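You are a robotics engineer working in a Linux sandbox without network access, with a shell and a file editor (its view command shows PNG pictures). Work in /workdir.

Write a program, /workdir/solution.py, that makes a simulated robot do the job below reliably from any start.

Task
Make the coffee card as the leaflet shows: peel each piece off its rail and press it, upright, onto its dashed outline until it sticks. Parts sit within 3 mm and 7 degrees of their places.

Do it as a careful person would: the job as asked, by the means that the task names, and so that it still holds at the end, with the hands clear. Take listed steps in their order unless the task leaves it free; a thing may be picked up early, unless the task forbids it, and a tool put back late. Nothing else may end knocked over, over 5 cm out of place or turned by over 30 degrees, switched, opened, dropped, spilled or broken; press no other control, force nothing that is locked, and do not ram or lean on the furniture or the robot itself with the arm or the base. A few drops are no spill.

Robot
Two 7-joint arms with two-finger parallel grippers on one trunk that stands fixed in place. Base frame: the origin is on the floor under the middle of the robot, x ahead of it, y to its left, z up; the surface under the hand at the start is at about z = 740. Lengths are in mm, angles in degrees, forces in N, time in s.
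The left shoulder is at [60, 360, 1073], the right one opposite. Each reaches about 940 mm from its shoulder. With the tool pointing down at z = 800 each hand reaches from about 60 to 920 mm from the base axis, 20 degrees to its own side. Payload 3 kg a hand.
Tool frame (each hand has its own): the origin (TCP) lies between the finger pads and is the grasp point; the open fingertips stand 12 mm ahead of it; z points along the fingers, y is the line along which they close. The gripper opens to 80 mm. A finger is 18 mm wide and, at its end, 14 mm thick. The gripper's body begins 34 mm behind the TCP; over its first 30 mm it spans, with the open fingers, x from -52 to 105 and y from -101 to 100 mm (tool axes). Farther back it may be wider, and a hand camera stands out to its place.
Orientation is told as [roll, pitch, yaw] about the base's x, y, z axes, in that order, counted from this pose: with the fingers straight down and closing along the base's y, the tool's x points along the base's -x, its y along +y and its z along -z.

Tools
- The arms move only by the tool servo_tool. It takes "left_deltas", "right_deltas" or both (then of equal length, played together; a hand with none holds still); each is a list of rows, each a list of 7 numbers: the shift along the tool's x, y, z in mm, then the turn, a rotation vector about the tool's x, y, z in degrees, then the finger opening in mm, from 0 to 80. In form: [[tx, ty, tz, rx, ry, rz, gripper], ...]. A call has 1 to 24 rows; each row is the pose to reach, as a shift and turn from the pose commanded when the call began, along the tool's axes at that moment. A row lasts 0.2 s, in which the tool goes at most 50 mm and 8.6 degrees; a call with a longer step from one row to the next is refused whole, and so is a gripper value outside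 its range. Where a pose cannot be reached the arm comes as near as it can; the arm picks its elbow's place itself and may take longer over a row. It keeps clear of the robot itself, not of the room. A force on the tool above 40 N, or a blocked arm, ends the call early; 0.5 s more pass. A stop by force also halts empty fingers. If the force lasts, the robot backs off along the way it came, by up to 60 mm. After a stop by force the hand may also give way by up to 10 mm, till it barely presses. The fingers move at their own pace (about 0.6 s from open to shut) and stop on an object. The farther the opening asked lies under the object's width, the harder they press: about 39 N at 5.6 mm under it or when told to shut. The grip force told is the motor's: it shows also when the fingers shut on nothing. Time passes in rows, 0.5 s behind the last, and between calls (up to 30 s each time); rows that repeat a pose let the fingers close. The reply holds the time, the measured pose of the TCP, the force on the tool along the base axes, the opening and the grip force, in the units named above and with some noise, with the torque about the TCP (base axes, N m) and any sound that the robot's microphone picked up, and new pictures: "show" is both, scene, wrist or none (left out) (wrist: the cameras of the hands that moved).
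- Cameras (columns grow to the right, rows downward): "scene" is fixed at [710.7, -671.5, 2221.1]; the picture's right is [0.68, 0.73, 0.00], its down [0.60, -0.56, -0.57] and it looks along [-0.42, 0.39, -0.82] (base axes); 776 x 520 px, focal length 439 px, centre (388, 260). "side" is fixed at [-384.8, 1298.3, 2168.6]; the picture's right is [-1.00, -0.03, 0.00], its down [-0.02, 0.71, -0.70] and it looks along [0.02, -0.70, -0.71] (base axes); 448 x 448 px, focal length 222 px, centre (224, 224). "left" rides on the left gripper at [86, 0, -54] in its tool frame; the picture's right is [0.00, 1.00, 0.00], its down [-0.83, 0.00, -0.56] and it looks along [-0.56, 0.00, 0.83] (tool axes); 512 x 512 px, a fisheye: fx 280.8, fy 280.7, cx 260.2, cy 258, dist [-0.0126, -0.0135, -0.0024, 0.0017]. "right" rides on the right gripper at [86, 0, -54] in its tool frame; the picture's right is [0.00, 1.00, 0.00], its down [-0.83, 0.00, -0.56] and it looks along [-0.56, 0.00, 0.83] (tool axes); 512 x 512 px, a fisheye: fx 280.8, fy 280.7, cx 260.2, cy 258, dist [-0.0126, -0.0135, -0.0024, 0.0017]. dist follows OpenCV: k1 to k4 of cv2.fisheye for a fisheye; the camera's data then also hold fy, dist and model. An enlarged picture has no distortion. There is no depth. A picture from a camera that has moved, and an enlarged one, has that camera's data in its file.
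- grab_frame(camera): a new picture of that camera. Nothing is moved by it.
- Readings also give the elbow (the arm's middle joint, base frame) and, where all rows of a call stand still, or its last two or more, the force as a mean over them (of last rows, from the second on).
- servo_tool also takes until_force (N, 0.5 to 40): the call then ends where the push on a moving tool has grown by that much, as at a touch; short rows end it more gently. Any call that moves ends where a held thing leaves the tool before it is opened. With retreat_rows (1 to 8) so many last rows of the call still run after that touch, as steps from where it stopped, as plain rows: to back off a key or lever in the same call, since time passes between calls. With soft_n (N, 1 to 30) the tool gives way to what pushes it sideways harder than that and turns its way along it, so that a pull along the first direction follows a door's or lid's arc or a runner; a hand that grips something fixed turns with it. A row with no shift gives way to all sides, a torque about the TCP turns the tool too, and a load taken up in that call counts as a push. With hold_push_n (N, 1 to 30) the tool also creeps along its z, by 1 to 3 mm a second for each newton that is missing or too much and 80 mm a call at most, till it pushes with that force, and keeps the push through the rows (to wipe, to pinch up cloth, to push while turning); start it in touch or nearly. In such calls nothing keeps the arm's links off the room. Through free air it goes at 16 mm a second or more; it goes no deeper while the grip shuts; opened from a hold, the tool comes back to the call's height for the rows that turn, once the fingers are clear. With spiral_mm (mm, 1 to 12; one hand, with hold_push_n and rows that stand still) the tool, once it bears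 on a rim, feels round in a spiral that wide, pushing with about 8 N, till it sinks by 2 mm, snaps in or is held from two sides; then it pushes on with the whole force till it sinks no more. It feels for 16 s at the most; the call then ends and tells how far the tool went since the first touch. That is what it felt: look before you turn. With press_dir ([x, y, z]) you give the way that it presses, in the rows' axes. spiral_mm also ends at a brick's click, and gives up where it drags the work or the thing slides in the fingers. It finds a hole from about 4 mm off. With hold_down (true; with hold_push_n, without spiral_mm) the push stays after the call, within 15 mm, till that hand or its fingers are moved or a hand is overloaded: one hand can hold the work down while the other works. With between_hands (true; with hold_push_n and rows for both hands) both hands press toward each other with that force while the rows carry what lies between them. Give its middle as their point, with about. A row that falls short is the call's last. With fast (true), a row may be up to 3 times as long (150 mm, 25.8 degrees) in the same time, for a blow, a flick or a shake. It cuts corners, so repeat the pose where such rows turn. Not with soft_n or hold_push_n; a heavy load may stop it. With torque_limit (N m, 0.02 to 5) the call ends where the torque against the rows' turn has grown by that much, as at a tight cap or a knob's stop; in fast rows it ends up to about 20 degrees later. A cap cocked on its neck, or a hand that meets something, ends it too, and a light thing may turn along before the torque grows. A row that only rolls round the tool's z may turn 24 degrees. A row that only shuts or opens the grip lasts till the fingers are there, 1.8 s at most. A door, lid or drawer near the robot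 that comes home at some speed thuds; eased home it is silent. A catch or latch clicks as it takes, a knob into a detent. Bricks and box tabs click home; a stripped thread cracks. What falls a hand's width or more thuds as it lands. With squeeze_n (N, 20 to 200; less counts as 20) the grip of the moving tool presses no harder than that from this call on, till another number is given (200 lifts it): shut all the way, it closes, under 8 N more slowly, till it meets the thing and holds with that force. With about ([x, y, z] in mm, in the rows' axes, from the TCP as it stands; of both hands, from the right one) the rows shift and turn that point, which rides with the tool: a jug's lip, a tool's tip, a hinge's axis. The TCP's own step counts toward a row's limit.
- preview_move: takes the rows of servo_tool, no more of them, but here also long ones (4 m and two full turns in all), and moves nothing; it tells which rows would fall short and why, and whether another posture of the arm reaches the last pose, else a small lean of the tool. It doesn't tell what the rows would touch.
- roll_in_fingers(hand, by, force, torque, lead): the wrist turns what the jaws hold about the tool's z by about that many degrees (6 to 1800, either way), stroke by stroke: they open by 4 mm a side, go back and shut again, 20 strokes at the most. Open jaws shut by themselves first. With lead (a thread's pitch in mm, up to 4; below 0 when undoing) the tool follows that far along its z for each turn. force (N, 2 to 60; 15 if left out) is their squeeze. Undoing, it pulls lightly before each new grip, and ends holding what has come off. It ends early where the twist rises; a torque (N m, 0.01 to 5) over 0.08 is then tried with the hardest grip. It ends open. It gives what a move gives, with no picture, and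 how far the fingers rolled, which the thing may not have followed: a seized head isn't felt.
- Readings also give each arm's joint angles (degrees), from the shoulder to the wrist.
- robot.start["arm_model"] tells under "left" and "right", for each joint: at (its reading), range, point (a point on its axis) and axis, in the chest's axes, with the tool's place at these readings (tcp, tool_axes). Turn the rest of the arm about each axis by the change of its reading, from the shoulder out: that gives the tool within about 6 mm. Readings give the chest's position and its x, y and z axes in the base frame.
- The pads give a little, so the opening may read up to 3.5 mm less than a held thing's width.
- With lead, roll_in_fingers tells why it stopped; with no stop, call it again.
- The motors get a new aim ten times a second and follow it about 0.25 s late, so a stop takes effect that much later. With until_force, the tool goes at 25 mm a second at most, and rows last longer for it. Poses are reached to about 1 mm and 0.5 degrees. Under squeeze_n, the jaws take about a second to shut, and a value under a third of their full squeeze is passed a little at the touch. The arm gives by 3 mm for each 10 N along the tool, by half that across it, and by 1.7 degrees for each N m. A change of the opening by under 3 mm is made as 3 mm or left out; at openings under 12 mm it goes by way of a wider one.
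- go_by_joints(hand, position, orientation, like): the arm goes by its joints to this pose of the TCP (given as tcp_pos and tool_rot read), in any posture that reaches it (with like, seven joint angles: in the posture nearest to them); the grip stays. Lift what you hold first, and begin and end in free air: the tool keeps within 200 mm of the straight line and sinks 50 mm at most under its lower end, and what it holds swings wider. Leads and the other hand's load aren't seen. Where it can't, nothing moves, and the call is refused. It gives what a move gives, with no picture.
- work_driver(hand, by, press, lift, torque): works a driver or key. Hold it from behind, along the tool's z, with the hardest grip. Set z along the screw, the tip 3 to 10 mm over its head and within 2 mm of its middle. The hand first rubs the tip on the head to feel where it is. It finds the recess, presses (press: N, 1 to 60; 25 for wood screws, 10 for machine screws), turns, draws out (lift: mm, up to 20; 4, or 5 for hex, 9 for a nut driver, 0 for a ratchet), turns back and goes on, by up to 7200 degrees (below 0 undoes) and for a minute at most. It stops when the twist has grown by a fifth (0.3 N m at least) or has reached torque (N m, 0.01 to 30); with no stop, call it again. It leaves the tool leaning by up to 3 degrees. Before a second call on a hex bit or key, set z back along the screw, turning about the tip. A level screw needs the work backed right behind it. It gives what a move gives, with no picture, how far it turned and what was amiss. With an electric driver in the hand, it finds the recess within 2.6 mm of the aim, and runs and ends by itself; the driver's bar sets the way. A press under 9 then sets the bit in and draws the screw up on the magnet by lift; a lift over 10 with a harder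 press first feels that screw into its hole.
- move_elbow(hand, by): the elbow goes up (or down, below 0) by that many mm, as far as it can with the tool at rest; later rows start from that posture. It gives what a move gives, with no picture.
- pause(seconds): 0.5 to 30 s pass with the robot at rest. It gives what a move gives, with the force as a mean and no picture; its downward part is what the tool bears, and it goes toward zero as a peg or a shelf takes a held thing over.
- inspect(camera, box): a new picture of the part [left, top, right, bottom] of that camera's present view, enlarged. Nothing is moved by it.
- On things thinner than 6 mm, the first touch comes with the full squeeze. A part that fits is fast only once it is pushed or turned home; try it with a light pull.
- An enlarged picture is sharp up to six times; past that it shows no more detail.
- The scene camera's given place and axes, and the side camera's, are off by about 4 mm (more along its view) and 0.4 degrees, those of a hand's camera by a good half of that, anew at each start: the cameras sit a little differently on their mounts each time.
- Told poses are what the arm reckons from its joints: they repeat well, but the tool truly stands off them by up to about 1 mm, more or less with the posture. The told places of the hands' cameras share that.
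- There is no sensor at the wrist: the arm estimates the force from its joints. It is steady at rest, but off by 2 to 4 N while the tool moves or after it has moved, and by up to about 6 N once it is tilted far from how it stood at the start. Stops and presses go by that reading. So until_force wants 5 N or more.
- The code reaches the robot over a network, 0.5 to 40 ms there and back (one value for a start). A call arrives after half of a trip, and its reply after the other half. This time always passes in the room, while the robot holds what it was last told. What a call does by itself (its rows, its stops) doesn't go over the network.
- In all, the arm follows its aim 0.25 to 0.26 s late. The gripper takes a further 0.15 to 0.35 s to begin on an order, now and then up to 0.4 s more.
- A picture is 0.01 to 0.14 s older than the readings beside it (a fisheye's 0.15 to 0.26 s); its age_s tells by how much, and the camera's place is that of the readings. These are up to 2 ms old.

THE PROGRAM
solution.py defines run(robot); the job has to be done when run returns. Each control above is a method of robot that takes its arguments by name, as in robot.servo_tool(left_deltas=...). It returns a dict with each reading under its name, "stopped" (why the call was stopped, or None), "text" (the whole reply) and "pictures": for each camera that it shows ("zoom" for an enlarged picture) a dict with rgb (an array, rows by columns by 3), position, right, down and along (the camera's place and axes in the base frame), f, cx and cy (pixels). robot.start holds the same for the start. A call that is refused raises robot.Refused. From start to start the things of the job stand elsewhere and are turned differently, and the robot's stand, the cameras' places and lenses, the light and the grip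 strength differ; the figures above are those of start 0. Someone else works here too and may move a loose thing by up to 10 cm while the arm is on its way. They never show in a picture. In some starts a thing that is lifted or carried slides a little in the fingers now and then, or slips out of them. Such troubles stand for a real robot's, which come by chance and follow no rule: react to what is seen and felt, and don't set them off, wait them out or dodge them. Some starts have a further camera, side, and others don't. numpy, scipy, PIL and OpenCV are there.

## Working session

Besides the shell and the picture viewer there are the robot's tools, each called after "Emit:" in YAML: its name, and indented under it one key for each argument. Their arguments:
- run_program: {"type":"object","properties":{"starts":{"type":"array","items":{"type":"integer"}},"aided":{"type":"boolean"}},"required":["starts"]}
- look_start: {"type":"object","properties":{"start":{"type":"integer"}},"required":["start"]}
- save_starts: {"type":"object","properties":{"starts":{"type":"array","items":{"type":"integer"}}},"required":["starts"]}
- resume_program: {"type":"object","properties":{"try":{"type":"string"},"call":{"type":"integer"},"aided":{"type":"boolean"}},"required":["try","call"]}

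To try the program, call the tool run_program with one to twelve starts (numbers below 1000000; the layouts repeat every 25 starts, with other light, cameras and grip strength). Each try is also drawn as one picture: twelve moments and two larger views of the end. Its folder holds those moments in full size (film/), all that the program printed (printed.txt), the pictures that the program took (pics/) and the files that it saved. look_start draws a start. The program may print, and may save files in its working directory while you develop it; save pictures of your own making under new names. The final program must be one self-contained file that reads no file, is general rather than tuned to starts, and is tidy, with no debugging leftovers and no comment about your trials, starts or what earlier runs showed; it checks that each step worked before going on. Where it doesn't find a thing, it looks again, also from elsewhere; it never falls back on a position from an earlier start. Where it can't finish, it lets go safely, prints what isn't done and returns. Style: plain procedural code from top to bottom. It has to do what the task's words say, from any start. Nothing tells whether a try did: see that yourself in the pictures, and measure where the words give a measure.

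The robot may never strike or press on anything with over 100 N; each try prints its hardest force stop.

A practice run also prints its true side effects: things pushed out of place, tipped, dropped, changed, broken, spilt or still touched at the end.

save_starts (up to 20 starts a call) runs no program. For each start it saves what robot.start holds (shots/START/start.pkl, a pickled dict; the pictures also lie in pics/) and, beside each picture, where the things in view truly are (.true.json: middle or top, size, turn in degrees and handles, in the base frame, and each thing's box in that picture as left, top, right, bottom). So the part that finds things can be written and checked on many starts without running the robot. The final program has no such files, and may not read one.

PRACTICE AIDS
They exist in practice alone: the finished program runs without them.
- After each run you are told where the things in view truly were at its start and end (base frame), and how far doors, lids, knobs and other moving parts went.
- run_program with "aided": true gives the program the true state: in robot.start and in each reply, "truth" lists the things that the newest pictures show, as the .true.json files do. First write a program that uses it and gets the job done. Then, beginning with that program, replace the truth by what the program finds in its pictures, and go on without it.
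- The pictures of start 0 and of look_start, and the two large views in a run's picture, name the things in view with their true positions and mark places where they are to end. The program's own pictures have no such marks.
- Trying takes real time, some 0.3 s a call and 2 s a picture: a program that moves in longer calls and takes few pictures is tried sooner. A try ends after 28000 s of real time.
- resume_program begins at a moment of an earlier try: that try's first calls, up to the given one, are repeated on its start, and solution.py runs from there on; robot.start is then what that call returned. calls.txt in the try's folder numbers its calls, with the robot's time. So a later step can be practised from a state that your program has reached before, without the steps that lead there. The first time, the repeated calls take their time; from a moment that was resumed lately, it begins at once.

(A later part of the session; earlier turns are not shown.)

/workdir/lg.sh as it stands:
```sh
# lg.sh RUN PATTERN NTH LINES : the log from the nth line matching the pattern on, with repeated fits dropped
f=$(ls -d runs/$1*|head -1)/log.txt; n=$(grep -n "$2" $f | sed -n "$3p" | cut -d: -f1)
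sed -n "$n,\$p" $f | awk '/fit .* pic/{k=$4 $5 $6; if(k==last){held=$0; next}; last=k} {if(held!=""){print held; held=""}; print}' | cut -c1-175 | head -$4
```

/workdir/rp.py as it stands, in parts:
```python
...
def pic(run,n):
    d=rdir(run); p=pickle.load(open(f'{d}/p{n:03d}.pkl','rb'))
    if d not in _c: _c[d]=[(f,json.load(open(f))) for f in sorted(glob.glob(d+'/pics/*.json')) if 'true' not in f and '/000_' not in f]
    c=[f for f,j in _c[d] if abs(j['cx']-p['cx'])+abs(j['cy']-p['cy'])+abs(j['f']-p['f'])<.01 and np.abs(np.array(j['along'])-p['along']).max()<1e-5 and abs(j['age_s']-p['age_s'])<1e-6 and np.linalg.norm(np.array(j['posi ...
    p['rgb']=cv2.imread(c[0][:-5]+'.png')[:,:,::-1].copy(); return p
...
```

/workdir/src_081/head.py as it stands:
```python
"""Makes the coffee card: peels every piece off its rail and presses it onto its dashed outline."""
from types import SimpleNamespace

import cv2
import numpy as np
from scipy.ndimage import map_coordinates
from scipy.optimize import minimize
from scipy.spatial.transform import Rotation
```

```bash
cd /workdir; grep -h "END real" runs/090*/log.txt; sh lg.sh 090_start32 "^steam l/90/0" 2 42 | grep -v "\.\.\.$" | cut -c1-150 | grep -v "survey\|fit card\|choose" ; sh lg.sh 090_start37 "^heart l/0/0" 1 36 | grep "heart pic" | cut -c1-170; cat > t44.py <<'E'
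from rp import *
import sys
ims=[]
for a in sys.argv[1:]:
    r,n=a.split(':'); ims.append(cv2.resize(cv2.rotate(pic(r,int(n))['rgb'],cv2.ROTATE_180),(340,340),interpolation=cv2.INTER_AREA))
cv2.imwrite('my/a.png',np.hstack(ims)[:,:,::-1])
E
```

```text
1458.1 END real 1470.78
1534.3 END real 1522.96
1534.5 END real 1553.89
1502.0 END real 1492.85
steam l/90/0
 855.4          r 18 [458.4, -479.9, 1000.2, -0.1] err [-1.7, -0.1, -1.0, -0.1] F [0.5, 0.3, 0.0] gap 21.3 0.1  
 858.9          l 15 [621.9, 109.4, 784.5, -0.3] err [-1.4, -0.9, 0.3, -0.3] F [0.2, 0.5, -0.1] gap 21.1 0.0  
 858.9     fit steam pic 56 [0.19] [632.51, 96.33, 758.77, -110.29] dz -0.22 guess [623.31, 110.35, 758.99, -89.96] t 0.2
 858.9     fit steam pic 56 [0.17] [629.34, 97.22, 762.33, -109.19] dz 3.34 guess [623.31, 110.35, 758.99, -89.96] t 0.2
 858.9     fit steam pic 56 [0.17] [638.72, 98.96, 755.5, -101.14] dz -3.48 guess [623.31, 110.35, 758.99, -89.96] t 0.2
 858.9     fit steam pic 56 [0.16] [628.36, 100.84, 760.62, -106.38] dz 1.64 guess [623.31, 110.35, 758.99, -89.96] t 0.2
 858.9     fit steam pic 56 [0.18] [637.03, 98.91, 755.81, -104.65] dz -3.17 guess [623.31, 110.35, 758.99, -89.96] t 0.2
 858.9     fit steam pic 56 [0.17] [629.74, 99.93, 763.17, -108.6] dz 4.18 guess [623.31, 110.35, 758.99, -89.96] t 0.2
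 858.9     fit steam pic 56 [0.14] [630.3, 99.86, 762.79, -105.39] dz 3.8 guess [623.31, 110.35, 758.99, -89.96] t 0.2
 858.9     fit steam pic 56 [0.17] [632.92, 100.38, 759.43, -105.89] dz 0.44 guess [623.31, 110.35, 758.99, -89.96] t 0.2
 858.9     fit steam pic 56 [0.16] [631.6, 99.64, 761.54, -104.16] dz 2.55 guess [623.31, 110.35, 758.99, -89.96] t 0.2
 858.9     fit steam pic 56 [0.18] [631.29, 100.77, 762.07, -105.64] dz 3.09 guess [623.31, 110.35, 758.99, -89.96] t 0.2
 858.9     fit steam pic 56 [0.19] [640.19, 98.33, 753.28, -108.16] dz -5.71 guess [623.31, 110.35, 758.99, -89.96] t 0.2
 858.9     fit steam pic 56 [0.2] [640.61, 98.25, 752.77, -106.99] dz -6.22 guess [623.31, 110.35, 758.99, -89.96] t 0.2
 858.9     fit steam pic 56 [0.18] [639.48, 98.57, 754.06, -106.97] dz -4.92 guess [623.31, 110.35, 758.99, -89.96] t 0.2
 858.9     fit steam pic 56 [0.19] [634.21, 99.14, 759.82, -107.55] dz 0.84 guess [623.31, 110.35, 758.99, -89.96] t 0.2
 858.9     fit steam pic 56 [0.17] [637.0, 98.73, 757.59, -103.18] dz -1.4 guess [623.31, 110.35, 758.99, -89.96] t 0.2
 858.9     fit steam pic 56 [0.18] [641.52, 98.3, 751.82, -108.27] dz -7.17 guess [623.31, 110.35, 758.99, -89.96] t 0.2
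 858.9     fit steam pic 56 [0.2] [640.96, 98.18, 752.49, -106.47] dz -6.5 guess [623.31, 110.35, 758.99, -89.96] t 0.2
 858.9     fit steam pic 56 [0.17] [637.5, 98.65, 757.05, -102.83] dz -1.93 guess [623.31, 110.35, 758.99, -89.96] t 0.2
 858.9     fit steam pic 56 [0.19] [641.33, 98.28, 752.02, -106.53] dz -6.97 guess [623.31, 110.35, 758.99, -89.96] t 0.2
 858.9     fit steam pic 56 [0.19] [640.66, 98.24, 752.75, -107.41] dz -6.24 guess [623.31, 110.35, 758.99, -89.96] t 0.2
 858.9     fit steam pic 56 [0.18] [636.26, 98.78, 758.14, -103.24] dz -0.84 guess [623.31, 110.35, 758.99, -89.96] t 0.2
 858.9     fit steam pic 56 [0.2] [640.5, 98.26, 752.88, -107.2] dz -6.11 guess [623.31, 110.35, 758.99, -89.96] t 0.2
 858.9     fit steam pic 56 [0.2] [640.91, 98.19, 752.52, -106.31] dz -6.47 guess [623.31, 110.35, 758.99, -89.96] t 0.2
 858.9     fit steam pic 56 [0.18] [636.26, 98.78, 758.14, -103.24] dz -0.84 guess [623.31, 110.35, 758.99, -89.96] t 0.2
 858.9     fit steam pic 56 [0.2] [640.91, 98.19, 752.52, -106.62] dz -6.47 guess [623.31, 110.35, 758.99, -89.96] t 0.2
 858.9     fit steam pic 56 [0.18] [634.76, 99.05, 759.3, -104.89] dz 0.32 guess [623.31, 110.35, 758.99, -89.96] t 0.2
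 858.9     fit steam pic 56 [0.2] [640.56, 98.2, 752.83, -107.01] dz -6.16 guess [623.31, 110.35, 758.99, -89.96] t 0.2
 858.9     fit steam pic 56 [0.2] [640.89, 98.19, 752.55, -106.27] dz -6.44 guess [623.31, 110.35, 758.99, -89.96] t 0.2
 858.9     fit steam pic 56 [0.18] [636.03, 98.84, 758.3, -103.83] dz -0.69 guess [623.31, 110.35, 758.99, -89.96] t 0.2
 858.9     fit steam pic 56 [0.2] [640.88, 98.19, 752.55, -106.4] dz -6.44 guess [623.31, 110.35, 758.99, -89.96] t 0.2
 858.9     fit steam pic 56 [0.2] [640.97, 98.19, 752.47, -106.17] dz -6.52 guess [623.31, 110.35, 758.99, -89.96] t 0.2
 858.9     fit steam pic 56 [0.18] [636.03, 98.84, 758.3, -103.83] dz -0.69 guess [623.31, 110.35, 758.99, -89.96] t 0.2
 858.9     fit steam pic 56 [0.2] [640.96, 98.19, 752.48, -106.19] dz -6.51 guess [623.31, 110.35, 758.99, -89.96] t 0.2
 858.9     fit steam pic 56 [0.2] [641.04, 98.17, 752.38, -106.15] dz -6.6 guess [623.31, 110.35, 758.99, -89.96] t 0.2
 858.9     fit steam pic 56 [0.18] [636.0, 98.84, 758.33, -103.7] dz -0.66 guess [623.31, 110.35, 758.99, -89.96] t 0.2
 858.9     fit steam pic 56 [0.2] [640.97, 98.19, 752.47, -106.17] dz -6.52 guess [623.31, 110.35, 758.99, -89.96] t 0.2
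 858.9     fit steam pic 56 [0.18] [636.02, 98.84, 758.31, -103.77] dz -0.67 guess [623.31, 110.35, 758.99, -89.96] t 0.2
 858.9     fit steam pic 56 [0.2] [641.03, 98.18, 752.39, -106.18] dz -6.59 guess [623.31, 110.35, 758.99, -89.96] t 0.2
 965.8     fit heart pic 61 [0.95] [621.39, 10.82, 754.85, -88.91] dz -4.25 guess [622.07, 9.68, 759.1, -89.75] t 0.1
 978.0     fit heart pic 62 [0.42] [702.27, 123.65, 786.6, -91.52] dz 0.0 guess [702.88, 127.1, 786.6, -90.51] t 0.0
 978.0     fit heart pic 62 [0.42, 0.33, 0.21] [702.27, 123.65, 786.6, -91.5] dz 0.0 guess [702.88, 127.1, 786.6, -90.51] t 0.1
 978.0     held heart pic 62 shift [3.45, -0.58, 0.0, -1.01] now [3.32, -0.97, 2.7, -1.02]
 980.9     fit heart pic 63 [0.47] [701.87, 127.97, 764.8, -89.59] dz 0.0 guess [701.64, 128.03, 764.8, -90.32] t 0.0
 980.9     fit heart pic 63 [0.52, 0.19, 0.19] [701.86, 127.98, 764.8, -89.63] dz 0.0 guess [701.64, 128.03, 764.8, -90.32] t 0.1
 980.9     held heart pic 63 shift [0.06, 0.23, 0.0, 0.73] now [3.38, -0.74, 2.7, -0.29]
 985.7     fit heart pic 64 [0.86] [701.86, 131.33, 760.1, -90.58] dz 0.0 guess [701.73, 127.67, 760.1, -89.96] t 0.1
```

```bash
cd /workdir && ls && wc -l src/*.py && cat build.sh && cat src/job.py
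```

```text
body.py
build.sh
dabs.py
dev.py
errs.py
grips.py
lg.sh
lib.py
main.py
mont.py
my
pf.py
pics
pp.py
pq.py
replay.py
rp.py
runs
shapes_dev.py
shots
slips.py
solution.py
src
src_019
src_062
src_066
src_073
src_081
src_089
start0
t10.py
t11.py
t12.py
t13.py
t14.py
t15.py
t16.py
t17.py
t18.py
t19.py
t2.py
t20.py
t21.py
t22.py
t23.py
t24.py
t25.py
t26.py
t27.py
t28.py
t3.py
t30.py
t31.py
t4.py
t40.py
t41.py
t42.py
t43.py
t44.py
t5.py
t6.py
t7.py
t8.py
t9.py
t_pad.py
tr.sh
   167 src/arms.py
    31 src/blowtail.py
    94 src/bondtail.py
    96 src/devtail.py
    19 src/droptail.py
     6 src/exp1.py
    36 src/exp2.py
    14 src/exp3.py
     8 src/exp4.py
     9 src/exp5.py
    14 src/exp6.py
     6 src/exp7.py
   156 src/exptail.py
    70 src/geo.py
    10 src/head.py
   398 src/job.py
    24 src/lifttail.py
   132 src/loop.py
   118 src/match.py
   298 src/rig.py
    19 src/setup.py
   109 src/shapes.py
   152 src/things.py
  1986 total
cd /workdir
python3 - "$@" <<'PY'
import sys
parts=['head','shapes','geo','match','things','arms','job']
s='\n\n\n'.join(open(f'src/{p}.py').read().strip('\n') for p in parts)+'\n'
open('main.py','w').write(s)
for x in sys.argv[1:]: s+=open(f'src/{x}.py').read()
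open('solution.py','w').write(s)
PY
python3 -c "import solution"
# ---------------------------------------------------------------- the job

def overlook(job, hand):
    """Brings the hand's camera high over the board, trying from several places. False if the board isn't seen."""
    for elsewhere in ([0, 0], [0, 200], [0, -200], [-100, 0]):
        middle = job.board[:2] + elsewhere
        for _ in range(2):
            travel(job, hand, np.array([min(middle[0], 750) - 20, middle[1], job.mat + 310, 0]), 0.0)
            board, whole = find_board(take_picture(job, hand), job.mat)
            if board is None:
                break
            if whole and np.linalg.norm(board[:2] - middle) < 70:
                job.board = board
                return True
            middle = board[:2]
    return False


def survey(job, hand, aside=0.0):
    """Looks over the whole board for the card and for every piece that isn't stuck on yet. False without the card."""
    if not overlook(job, hand):
        return False
    if aside:
        travel(job, hand, hand_pose(job, hand) + [0, aside * SIDES[hand], 0, 0], 0.0)
    pictures = [take_picture(job, hand, corners(compose(job.board, np.r_[BOARD * [u, v], 0, 0]), BOARD / [5.6, 3.6]))
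                for u in (0, -1 / 3, 1 / 3) for v in (-1 / 4, 1 / 4)]
    for reach, swing, least in ((40, 3, SURE_FIT), (110, 15, GOOD_FIT)):
        score, card = fit(pictures, job.card, raised(job.board, 1), reach, swing, depth=6, count=2)[0]
        if score > least:
            job.card_pose = brought_to(pictures[0], card, job.mat + 1)
            names = {piece.name for piece in job.pieces if not piece.stuck}
            job.loose = {name: find_loose(job, pictures, name) for name in names}
            return True
    return False


def find_loose(job, pictures, name):
    """The poses of the loose pieces of one kind: upright as on their rails or, failing that, turned any way."""
    same = [piece for piece in job.pieces if piece.name == name]
    taken = [pose_on_card(job, piece) for piece in same if piece.stuck]
    piece, poses = same[-1], []
    guess = raised(job.board, RAIL_HEIGHT + piece.kind.thickness)
    for swing, depth, least in ((3, 2.5, SURE_FIT), (20, 8, SURE_FIT), (piece.kind.swing, 8, GOOD_FIT)):
        if len(taken + poses) < len(same):
            for pose in find(pictures, piece, guess, BOARD / 2, swing, depth, len(same) + 6, least):
                pose = brought_to(pictures[0], pose, guess[2])
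                if all(np.linalg.norm((pose - other)[:2]) > 12 for other in taken + poses):
                    poses.append(pose)
    return poses[:len(same) - len(taken)]


def choose(job, piece, failed):
    """Which loose piece to take for this outline, and by which grip, hand and lean. None if there is none.

    One astray on the card comes first, then a grip with room for the fingers; grips that have failed give way.
    Where no hand reaches both rail and outline with ease, the piece goes only halfway, for the other hand to take.
    """
    place, ways = pose_on_card(job, piece), []
    for index, pose in enumerate(job.loose.get(piece.name, ())):
        for grip, halfway in product(grips_on(piece), {False, by_the_rails(job, pose)}):
            rank = not over_card(job, pose), hemmed_in(job, piece, pose, grip)
            misses = [other.hand for other in failed[1:] if other and other.name == grip.name]
            goal = compose(job.card_pose, HALFWAY) if halfway else place
            for cost, hand, lean in ways_to_reach(job, [compose(pose, grip.grasp), compose(goal, grip.grasp)]):
                cost += grip.cost + 8 * halfway + np.linalg.norm((pose - place)[:2]) / 10
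                ways.append(((*rank, len(misses), misses.count(hand), cost),
                             SimpleNamespace(**vars(grip), index=index, hand=hand, lean=lean, halfway=halfway)))
    return min(ways, key=lambda way: way[0])[1] if ways else None


def holding(job, grip):
    gap, force = job.reading[grip.hand + "_finger_gap"], job.reading[grip.hand + "_grip_force"]
    return abs(gap - grip.width + 0.5) < 2.5 and force > 5


def hover(job, pose, grip):
    """Brings the open fingers over a piece, ready to take it."""
    job.opening[grip.hand] = grip.width + 6
    return travel(job, grip.hand, at_height(compose(pose, grip.grasp), job.mat + RAIL_HEIGHT + HOVER), grip.lean)


def pick_up(job, piece, pose, grip):
    """Pinches the piece by its edges and peels it off. Gives its pose relative to the hand, or None."""
    hand, lean, thickness = grip.hand, grip.lean, piece.kind.thickness
    picture = take_picture(job, hand, corners(pose, piece.kind.half + 15))
    pose = find_lying(picture, piece, at_height(pose, job.mat + 5 + thickness))
    if pose is None:
        return None
    level = not piece.slope.any()
    on_rail = level and pose[2] - thickness - job.mat > RAIL_HEIGHT / 2 and by_the_rails(job, pose)
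    if level:
        pose = brought_to(picture, pose, job.mat + (RAIL_HEIGHT if on_rail else 3) + thickness)

    # A leaning piece is taken downhill, clear of what it leans on. For one that lies half on a stuck piece the hand
    # rolls, so that the upper fingertip doesn't drag that one.
    uphill = turned(piece.slope, -grip.grasp[3])[0]
    grasp = compose(grip.grasp, np.array([np.clip(-uphill / 3, -7, 7), 0, 0, 0]))
    floors = finger_floors(job, compose(pose, grasp), grip.width)
    job.roll[hand] = np.degrees(1.5 * (floors[0] - floors[1]) / (grip.width + 14))

    # The fingertips feel for what the piece lies on; where they straddle its rail, they find the mat.
    move(job, hand, raised(compose(pose, grasp), 10), step=12.0, rest=0)
    move_to_height(job, hand, pose[2] + 2 + sag(lean), step=5.0, rest=0, until_force=8)
    if not touch_down(job, hand, job.mat - 6):
        return None
    touch = hand_pose(job, hand)[2]
    if on_rail and touch - sag(lean) > job.mat + RAIL_HEIGHT / 2:
        bottom = touch - sag(lean, RAIL_WIDTH)
    else:
        bottom = touch - sag(lean) + RAIL_HEIGHT * on_rail
    if on_rail and lean < 5 and abs(bottom - RAIL_HEIGHT - job.mat) < 1.8:
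        job.mat = job.mat_felt[hand] = bottom - RAIL_HEIGHT
    if level:
        pose = brought_to(picture, pose, bottom + thickness)

    move(job, hand, at_height(compose(pose, grasp), max(bottom - 0.5, touch + 0.2)), step=4.0, rest=0)
    set_fingers(job, hand, grip.width + 2)
    set_fingers(job, hand, grip.width - 2)
    while 1.5 < job.reading[hand + "_grip_force"] < GRIP_FORCE and job.opening[hand] > grip.width - 7:
        set_fingers(job, hand, job.opening[hand] - 3)
    held = relative(hand_pose(job, hand), pose)
    if not holding(job, grip):
        return None
    move_to_height(job, hand, bottom + 4, step=1.5, rest=0)
    move_to_height(job, hand, job.mat + RAIL_HEIGHT + HOVER, step=8.0, rest=0)
    return held if holding(job, grip) else None


def picture_of_outline(job, hand, piece, pose):
    """A picture of the piece at that pose and of the parent around its outline."""
    limit = piece.parent.kind.half + 8
    around = (piece.slot[:2] + np.array(rectangle(*piece.kind.half + 45))).clip(-limit, limit)
    return take_picture(job, hand, np.vstack([on_face(pose_on_card(job, piece.parent), around),
                                              corners(pose, piece.kind.half + 6)]))


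def find_parent(job, picture, piece, leave_out=None):
    """Finds what the piece goes on, and with it where the card lies now. False if it isn't seen."""
    guess = pose_on_card(job, piece.parent)
    parent = track(picture, piece.parent, guess, 3, GOOD_FIT, leave_out)
    if parent is not None:
        job.card_pose = compose(parent, relative(guess, job.card_pose))
    return parent is not None


def find_held(job, picture, piece, hand, held):
    """The piece's pose relative to the hand, as it may have slid. Marks what the piece hides in the picture."""
    tips = hand_pose(job, hand)
    pose = track(picture, piece, compose(tips, held), 12, FAIR_FIT)
    held = held if pose is None else relative(tips, pose)
    picture["blind"].append((raised(compose(tips, held), -1.5), -piece.kind.half - 3, piece.kind.half + 3))
    return held


def release_pose(job, piece, held, hand):
    """Where the hand has the piece right over its outline, with neither it nor the fingertips quite touching."""
    pose = compose(pose_on_card(job, piece), inverse(held))
    floor = finger_floors(job, pose, job.reading[hand + "_finger_gap"] + 1).max()
    droop = -tipped(piece.kind.outline, piece.slope)[:, 2].min()
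    return at_height(pose, max(pose[2] + droop, floor + sag(job.lean[hand])) + 0.6)


def line_up(job, piece, held, grip):
    """Carries the piece low to its outline and looks at both; for a card that has moved it looks from higher up.

    Gives the piece's pose relative to the hand, or None if it slipped out or was put back for want of the outline.
    """
    hand, origin = grip.hand, hand_pose(job, grip.hand)
    for height in (HOVER, HOVER + 15, 5 * HOVER, HOVER):
        above = raised(release_pose(job, piece, held, hand), height)
        if piece.parent is job.card:
            # A panel hides much of the card; from over the card's middle, both of its long edges show.
            above[:2] += job.card_pose[:2] - pose_on_card(job, piece)[:2]
        travel(job, hand, above, grip.lean, step=25.0)
        if not holding(job, grip):
            return None
        if height < 2 * HOVER:
            picture = picture_of_outline(job, hand, piece, compose(hand_pose(job, hand), held))
            held = find_held(job, picture, piece, hand, held)
            if find_parent(job, picture, piece):
                return held
        else:
            picture = take_picture(job, hand)
            find_held(job, picture, piece, hand, held)
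            score, card = fit([picture], job.card, pose_on_card(job, job.card), 120, 15, count=5)[0]
            job.card_pose = card if score > GOOD_FIT else job.card_pose
    travel(job, hand, origin, grip.lean, step=25.0)
    touch_down(job, hand, job.mat + RAIL_HEIGHT / 2)
    return None


def lay_down(job, piece, held, grip):
    """Lowers the piece, makes sure that it hasn't slid in the fingers, and sets it on its outline."""
    hand = grip.hand
    move(job, hand, raised(release_pose(job, piece, held, hand), 14), step=8.0, rest=0)
    for _ in range(3):
        move(job, hand, raised(release_pose(job, piece, held, hand), 3.5), step=4.0, rest=2)
        if not holding(job, grip):
            return False
        picture = take_picture(job, hand, corners(compose(hand_pose(job, hand), held), piece.kind.half + 12))
        now = find_held(job, picture, piece, hand, held)
        if close_to(now, held, 1.2, 3):
            break
        held = now
    move(job, hand, release_pose(job, piece, held, hand), step=1.2, rest=0, until_force=5.5)
    return True


def lay_halfway(job, piece, held, grip):
    """Sets the piece on the mat where both hands reach it. False if it slipped out on the way."""
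    above = compose(compose(job.card_pose, HALFWAY), inverse(held))
    travel(job, grip.hand, at_height(above, job.mat + RAIL_HEIGHT + HOVER), grip.lean, step=25.0)
    if not holding(job, grip):
        return False
    touch_down(job, grip.hand, job.mat + sag(grip.lean) + 0.5)
    job.loose[piece.name].append(compose(hand_pose(job, grip.hand), held))
    return True


def transfer(job, piece, pose, grip):
    """Takes the piece from where it lies to its goal. The fingers end open and clear, whatever happens."""
    held = pick_up(job, piece, pose, grip)
    job.roll[grip.hand] = 0.0
    if held is not None and not grip.halfway:
        held = line_up(job, piece, held, grip)
    laid = held is not None and (lay_halfway if grip.halfway else lay_down)(job, piece, held, grip)
    set_fingers(job, grip.hand, grip.width + 6)
    move_to_height(job, grip.hand, job.mat + RAIL_HEIGHT + HOVER, step=8.0, rest=2)
    piece.slope = np.zeros(2)
    return laid


def slide(job, piece, pose, grip):
    """Drags a panel that lies hemmed in on the card to its outline, with the spread fingertips pressed on its face."""
    hand, lengthwise = grip.hand, np.array([0, 0, 0, 90])
    spot, goal = compose(pose, lengthwise), compose(pose_on_card(job, piece), lengthwise)
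    job.opening[hand] = 80.0
    move(job, hand, raised(spot, HOVER))
    move(job, hand, raised(spot, 6), step=12.0, rest=2)
    touched = touch_down(job, hand, pose[2] - 6)
    if touched:
        height = hand_pose(job, hand)[2] - SLIDE_DEPTH
        move_to_height(job, hand, height)
        # The arm yields to the drag, so it is aimed farther by what it still falls short.
        for _ in range(4):
            move(job, hand, at_height(tips_of(*job.aim[hand]) + goal - hand_pose(job, hand), height), step=0.8, rest=2)
        move(job, hand, raised(hand_pose(job, hand), 6), step=2.0, rest=0)
    hover(job, pose, grip)
    return touched


def check_place(job, piece, hand):
    """Measures how the piece lies on its parent, from a second place if need be. False if either isn't seen."""
    piece.offset = None
    for _ in range(2):
        picture = picture_of_outline(job, hand, piece, pose_on_card(job, piece))
        if find_parent(job, picture, piece, leave_out=piece):
            for pose in find([picture], piece, pose_on_card(job, piece), 10, 15):
                piece.offset = relative(pose_on_card(job, piece.parent), pose)
                return True
        job.opening[hand] = 80.0
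        move(job, hand, compose(hand_pose(job, hand), np.array([0, 0, 15, 0])), step=10.0, rest=3)
    return False


def well_placed(piece, attempt):
    """Whether it lies well within its tolerance, a long piece the straighter; later attempts are allowed more of it."""
    angle = min(100 / piece.kind.half[0], 4) + attempt / 4
    return close_to(piece.offset, piece.slot, min(1.9 + attempt / 5, 2.7), min(angle, 6))


def dab(job, hand, spot, depths, force=FIRM_FORCE):
    """Dabs one spot to these depths until it bears that force. Gives its height then, or None."""
    move(job, hand, raised(spot, 10), step=20.0, rest=0)
    move(job, hand, raised(spot, DAB_LIFT), step=4.0, rest=3)
    idle, height = job.reading[hand + "_ft_force"][2], None

    # A yielding arm slides outward under load; aiming a little inward keeps the fingertips on the spot.
    inward = job.shoulder[hand][:2] - spot[:2]
    inward *= 0.29 / np.linalg.norm(inward)
    for depth in depths:
        row = np.r_[job.aim[hand][1].T @ [*max(depth, 0) * inward, -DAB_LIFT - depth], 0, 0, 0]
        play(job, hand, [row] * 4)
        if job.reading[hand + "_ft_force"][2] - idle > force:
            height = hand_pose(job, hand)[2]
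        play(job, hand, [-row] * 2)
        if height is not None:
            break
    move_to_height(job, hand, spot[2] + 10, step=5.0, rest=0)
    return height


def press(job, piece, grip):
    """Presses the piece on with the low edge of the shut fingertips, a long one at three spots. True if it was felt.

    Glue takes best under a light touch and a firm one may shear it, so light dabs come first and last.
    """
    hand, yaw, pose, pressed = grip.hand, grip.grasp[3], pose_on_card(job, piece), True
    set_fingers(job, hand, 0.0)
    for u in (-45, 45, 0) if piece.kind.half[0] > 60 else (0,):
        spot = compose(pose, np.r_[turned([TIP_WIDTH / 2, 0], yaw) + [u, 0], 0, yaw])
        ways = [way for way in ways_to_reach(job, [spot]) if way[1] == hand and way[2] >= 5]
        job.lean[hand] = min(ways, default=[15])[-1]
        spot = raised(spot, sag(job.lean[hand]))
        height = dab(job, hand, spot, RISING_DABS)
        pressed = pressed and height is not None and height > spot[2] - 1.8
    if pressed:
        dab(job, hand, at_height(spot, height), FADING_DABS)
    job.opening[hand] = min(2 * piece.kind.half.max() + 10, 80.0)
    move(job, hand, compose(pose, np.array([0, 0, HOVER, yaw])), step=20.0, rest=3)
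    return pressed


def add_piece(job, piece):
    """Gets one piece onto its outline and sticks it on; where a step fails, looks over the board and tries anew."""
    lies_off, failed = False, []
    for attempt in range(ATTEMPTS):
        grip, seen = choose(job, piece, failed), False
        if grip:
            pose = job.loose[piece.name].pop(grip.index)
            there = not lies_off and len(failed) % 2 == 1 and close_to(pose, pose_on_card(job, piece), 8, 10)
            bring = slide if lies_off and piece.parent is job.card and hemmed_in(job, piece, pose, grip) else transfer
            brought = hover(job, pose, grip) and (there or bring(job, piece, pose, grip))
            if brought and grip.halfway:
                continue
            seen = brought and check_place(job, piece, grip.hand)
        lies_off = seen and not well_placed(piece, attempt)
        if lies_off:
            job.loose[piece.name].append(pose_on_card(job, piece))
        elif seen and press(job, piece, grip) and check_place(job, piece, grip.hand):
            piece.stuck = True
            return True
        else:
            survey(job, grip.hand if grip else "left", aside=60.0 * (len(failed) % 3))
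            failed.append(grip)
        piece.offset = None
    return False


def firm_up(job, piece, hand):
    """Dabs a bare spot of a piece once more, as pressing others onto it can work it loose. True if it was felt."""
    job.opening[hand], offset = 80.0, piece.offset
    if not (travel(job, hand, raised(pose_on_card(job, piece), HOVER), 10.0) and check_place(job, piece, hand)):
        piece.offset = offset
        return False
    u, v = BARE_SPOTS[piece.name]
    spot = compose(pose_on_card(job, piece), np.array([u + TIP_WIDTH / 2, v, sag(job.lean[hand]), 0]))
    set_fingers(job, hand, 0.0)
    height = dab(job, hand, spot, RISING_DABS, LIGHT_FORCE)
    if height is None or abs(height - spot[2]) > 1.8:
        return False
    dab(job, hand, at_height(spot, height), FADING_DABS)
    return True


def make_card(job):
    """Sticks on the pieces in the leaflet's order and firms them up, as far as it gets."""
    if not (survey(job, "left") or survey(job, "right")):
        print("The card wasn't found.")
        return
    for piece in job.pieces:
        if not add_piece(job, piece):
            return
    for piece in reversed(job.pieces):
        if piece.children and not (firm_up(job, piece, "left") or survey(job, "left") and firm_up(job, piece, "left")):
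            print(f"Not done: the {piece.name} didn't get its last press.")


def run(robot):
    start = robot.start
    card = new_piece("card")
    pieces = []
    for name, onto, u, v in LEAFLET:
        pieces.append(new_piece(name, next(piece for piece in [card, *pieces] if piece.name == onto), (u, v)))
    shoulder = {hand: np.array(start["chest position"])
                + np.array(start["arm_model"][hand]["point"][0]) @ np.array(start["chest axes"]) for hand in SIDES}
    between_hands = (np.array(start["left_tcp_pos"]) + start["right_tcp_pos"]) / 2
    job = SimpleNamespace(robot=robot, reading=start, shoulder=shoulder, card=card, pieces=pieces, card_pose=None,
                          loose={}, mat=TABLE_TOP + BOARD_HEIGHT, board=between_hands + [150, 0, 0], parked=set(),
                          opening=dict.fromkeys(SIDES, 80.0), lean=dict.fromkeys(SIDES, 0.0),
                          roll=dict.fromkeys(SIDES, 0.0), mount={}, mount_error={})
    job.aim = {hand: tool(job, hand) for hand in SIDES}
    job.mat_felt = dict.fromkeys(SIDES, job.mat)
    try:
        for hand in SIDES:
            if not calibrate(job, hand):
                park(job, hand)
                calibrate(job, hand)
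        make_card(job)
    except robot.Refused as refusal:
        print("The robot refused a move:", refusal)
    for hand in SIDES:
        park(job, hand)
    for piece in pieces:
        if not piece.stuck:
            print(f"Not done: the {piece.name} isn't stuck on the {piece.parent.name}.")
        elif not close_to(piece.offset, piece.slot, 3, 7):
            print(f"Not done: the {piece.name} sticks off its outline.")
```

```bash
cd /workdir && cat src/head.py src/shapes.py | cut -c1-200
```

```text
"""Makes the coffee card: peels every piece off its rail and presses it onto its dashed outline."""
from itertools import product
from types import SimpleNamespace

import cv2
import numpy as np
from scipy.ndimage import map_coordinates
from scipy.optimize import minimize
from scipy.spatial.transform import Rotation

# ---------------------------------------------------------------- the pieces, in mm, anticlockwise

def ellipse(u, v, a, b):
    return [(u + a * np.cos(t), v + b * np.sin(t)) for t in np.linspace(0, 2 * np.pi, 49)]


def rectangle(a, b):
    return [(-a, -b), (a, -b), (a, b), (-a, b), (-a, -b)]


def mirrored(half):
    return half + [(-u, v) for u, v in half[::-1]]


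CUP = [(-13, -14), (10.4, -14), (12, -13.6), (13.1, -12.4), (13.5, -10.6), (13.1, -8.2), (13.6, -6), (15.3, -3.3),
       (16.2, 1.1), (16, 4), (15.1, 6.3), (14.1, 7.5), (11.5, 9.4), (9.7, 12), (6.8, 13.2), (1.9, 13.9), (-3.8, 14),
       (-9, 13.5), (-13, 12.3), (-14.2, 10.5), (-11.9, -2.7), (-12.2, -5.5), (-13.6, -7.4), (-15.6, -8.9),
       (-16.2, -11.3), (-15.2, -13.2), (-13, -14)]
HANDLE = [(6.6, -5.7), (8.5, -5.9), (10.5, -5.2), (12.3, -3.2), (13.5, -0.8), (13.9, 1.8), (13.2, 4.7), (11.9, 6.1),
          (10.4, 6.5), (8.6, 6)]
SAUCER = [(-13.8, -9.3), (-14.8, -11), (-13.8, -12.5), (11.1, -12.5), (12.1, -11), (11.1, -9.3), (-13.8, -9.3)]
CUP_PRINT = [(line, inset, 1, 1) for line, inset in (
    (ellipse(-1.75, 10.5, 11.05, 2.25), 0), ([(-12.7, 10.3), (-9.3, -9.3)], 0), ([(5.8, -9.3), (9.2, 10.3)], 0),
    (SAUCER, 0), (HANDLE, -1.1), (HANDLE, 1.1))]
STEAM = [(-2.5, -14.8), (2.5, -14.9), (3.9, -14.3), (5.7, -12.7), (7.2, -10.7), (7.8, -8.6), (7.6, -6.6), (6.1, -3.2),
         (5.6, -0.8), (5.8, 1.4), (6.9, 4.2), (6.9, 5.8), (6.3, 6.9), (3.4, 9.6), (2.6, 10.9), (1.6, 13.6), (0, 14.8),
         (-1.6, 14.8), (-3.3, 13.6), (-6, 8.3), (-7.3, 5), (-7.7, 1.1), (-7, -1.5), (-4.9, -5.6), (-4.4, -7),
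         (-4.2, -9.2), (-4.7, -12.2), (-4.1, -13.8), (-2.5, -14.8)]
STEAM_PRINT = [(line, inset, 1, 1) for inset in (-0.87, 0.87) for line in (
    [(-0.8, 12), (-3.5, 7), (-4.7, 4), (-5, 1.5), (-4.2, -1), (-1.5, -5), (-0.4, -7.3), (-0.3, -9), (-1.8, -12)],
    [(4.2, 5), (2.4, 3.3), (1.3, 1), (1.2, -0.8), (2, -2.8), (4.2, -5.8), (4.9, -8), (4.4, -10), (2.2, -12)])]
HEART = mirrored([(0, -6.1), (0.5, -5.9), (1.6, -4.2), (5, -1), (6.2, 0.6), (6.7, 2.4), (6.4, 3.8), (5.5, 5), (4, 6),
                  (2.5, 6.1), (1.1, 5.6), (0, 4.7)])
BANNER = mirrored([(0, -8), (30, -8), (26, 0), (30, 8), (0, 8)])


def kind(outline, thickness, tint=None, plain=(), yaws=((0, 0), (90, 100)), marks=(), ink=1, symmetric=False):
    """tint: log of red and blue over green, found at the plain spots; yaws: turns to grip it at, each with a cost."""
    outline = np.array(outline, float)
    return SimpleNamespace(outline=outline, half=np.abs(outline).max(0), thickness=thickness, tint=tint,
                           plain=np.array(plain, float), yaws=yaws, marks=marks, ink=ink,
                           swing=90 if symmetric else 180)


def cup_kind(tint):
    return kind(CUP, 3, tint, [(-8, -6), (4, -6), (-9, 6), (6, 6), (-2, 6.5)], marks=CUP_PRINT)


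def panel_kind(tint):
    return kind(rectangle(84, 28), 2, tint, [(u, v) for u in range(-80, 81, 10) for v in (-25, 24)], [(0, 0)])


KINDS = {
    "card": kind(rectangle(89, 63.5), 1, ink=-1),
    "white panel": panel_kind((0.05, -0.06)),
    "tan panel": panel_kind((0.17, -0.27)),
    "yellow cup": cup_kind((0.25, -1.22)),
    "teal cup": cup_kind((-0.86, -0.11)),
    "red cup": cup_kind((1.1, -0.12)),
    "banner": kind(BANNER, 3, (0.45, 0.04), [(u, v) for u in (-20, 0, 20) for v in (-5.5, 5.5)], symmetric=True),
    "oval": kind(ellipse(0, 0, 25, 13), 3, (0.44, -0.28), ellipse(0, 0, 21, 10), symmetric=True),
    "steam": kind(STEAM, 3, (0.08, -0.13), [(0, 7), (1, 9), (-1.5, 3), (-1.5, -1), (2, -7)],
                  [(90, 0), (0, 100)], STEAM_PRINT),
    "heart": kind(HEART, 3, (0.1, -0.07), [(0, 0), (-3, 2.5), (3, 2.5)], [(0, 0), (90, 4), (45, 100), (135, 100)]),
}

# The leaflet's order: each piece, what it goes on, and the middle of its dashed outline there.
LEAFLET = [
    ("white panel", "card", 0, -30.5), ("tan panel", "card", 0, 30.5),
    ("yellow cup", "white panel", 64.7, 5.5), ("teal cup", "white panel", 27.8, 5.5),
    ("red cup", "white panel", -65.1, 5.5),
    ("banner", "tan panel", -19.7, 11.5), ("oval", "white panel", -18.4, 5.5),
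    ("steam", "tan panel", -66.6, -8.6), ("steam", "tan panel", 26.6, -8.6), ("steam", "tan panel", 63.6, -8.6),
    ("heart", "red cup", -1.8, -0.5), ("heart", "teal cup", -1.8, -0.5), ("heart", "yellow cup", -1.8, -0.5),
]
# Where a fingertip still fits on the pieces that carry others.
BARE_SPOTS = {"red cup": (10, 0), "teal cup": (10, 0), "yellow cup": (10, 0), "tan panel": (-25, -14),
              "white panel": (-5, -25)}
DASH_INSET = 0.8
TABLE_TOP = 740.0
BOARD = np.array([640.0, 280.0])
BOARD_HEIGHT = 11.0
RAIL_HEIGHT = 8.0
RAIL_WIDTH = 7.0
# From the middle of the card: how far to each side the rails begin, and a free place on the mat in front of it.
RAILS_FROM = 135.0
HALFWAY = np.array([50.0, -105.0, 0.0, 0.0])

# The robot. PAD is the outline of an open finger's pad as its camera sees it: ahead, sideways and above the TCP.
PAD = np.array([(7.6, 47.9, 5.6), (-9.6, 47.9, 5.6), (-9.7, 49.2, 5.6), (-7.1, 50.3, -11.4), (-6.4, 39.9, -11.9),
                (-2.5, 40.3, -12.9), (0.6, 41.5, -12.9), (2.5, 40.3, -12.9), (5.9, 40.5, -12.9), (9.4, 40.6, -10.4),
                (9.7, 40.6, -6.9), (7.1, 41, -2.9), (9.9, 40.6, -2.4), (7.2, 39.5, 5.6), (7.6, 47.9, 5.6)])
SIDES = {"left": 1, "right": -1}
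POINTING_DOWN = np.diag([-1.0, 1.0, -1.0])
CAMERA_AXES = ("right", "down", "along")
TIP = 12.4
TIP_WIDTH = 17.0
REACH = 798.0
WRIST = 200.0

ATTEMPTS = 16
HOVER = 25.0
GRIP_FORCE = 12.0
LIGHT_FORCE, FIRM_FORCE = 4.0, 9.0
SLIDE_DEPTH = 7.0
DAB_LIFT = 2.2
RISING_DABS = (-0.4, 0.0, 0.4, 0.8, 1.2, 1.6, 2.0, 2.5, 3.2, 4.4, 6.0, 7.5, 9.0, 10.5)
FADING_DABS = (1.6, 1.2, 0.8, 0.4, 0.0)
FAIR_FIT, GOOD_FIT, SURE_FIT = 0.28, 0.45, 0.68
```

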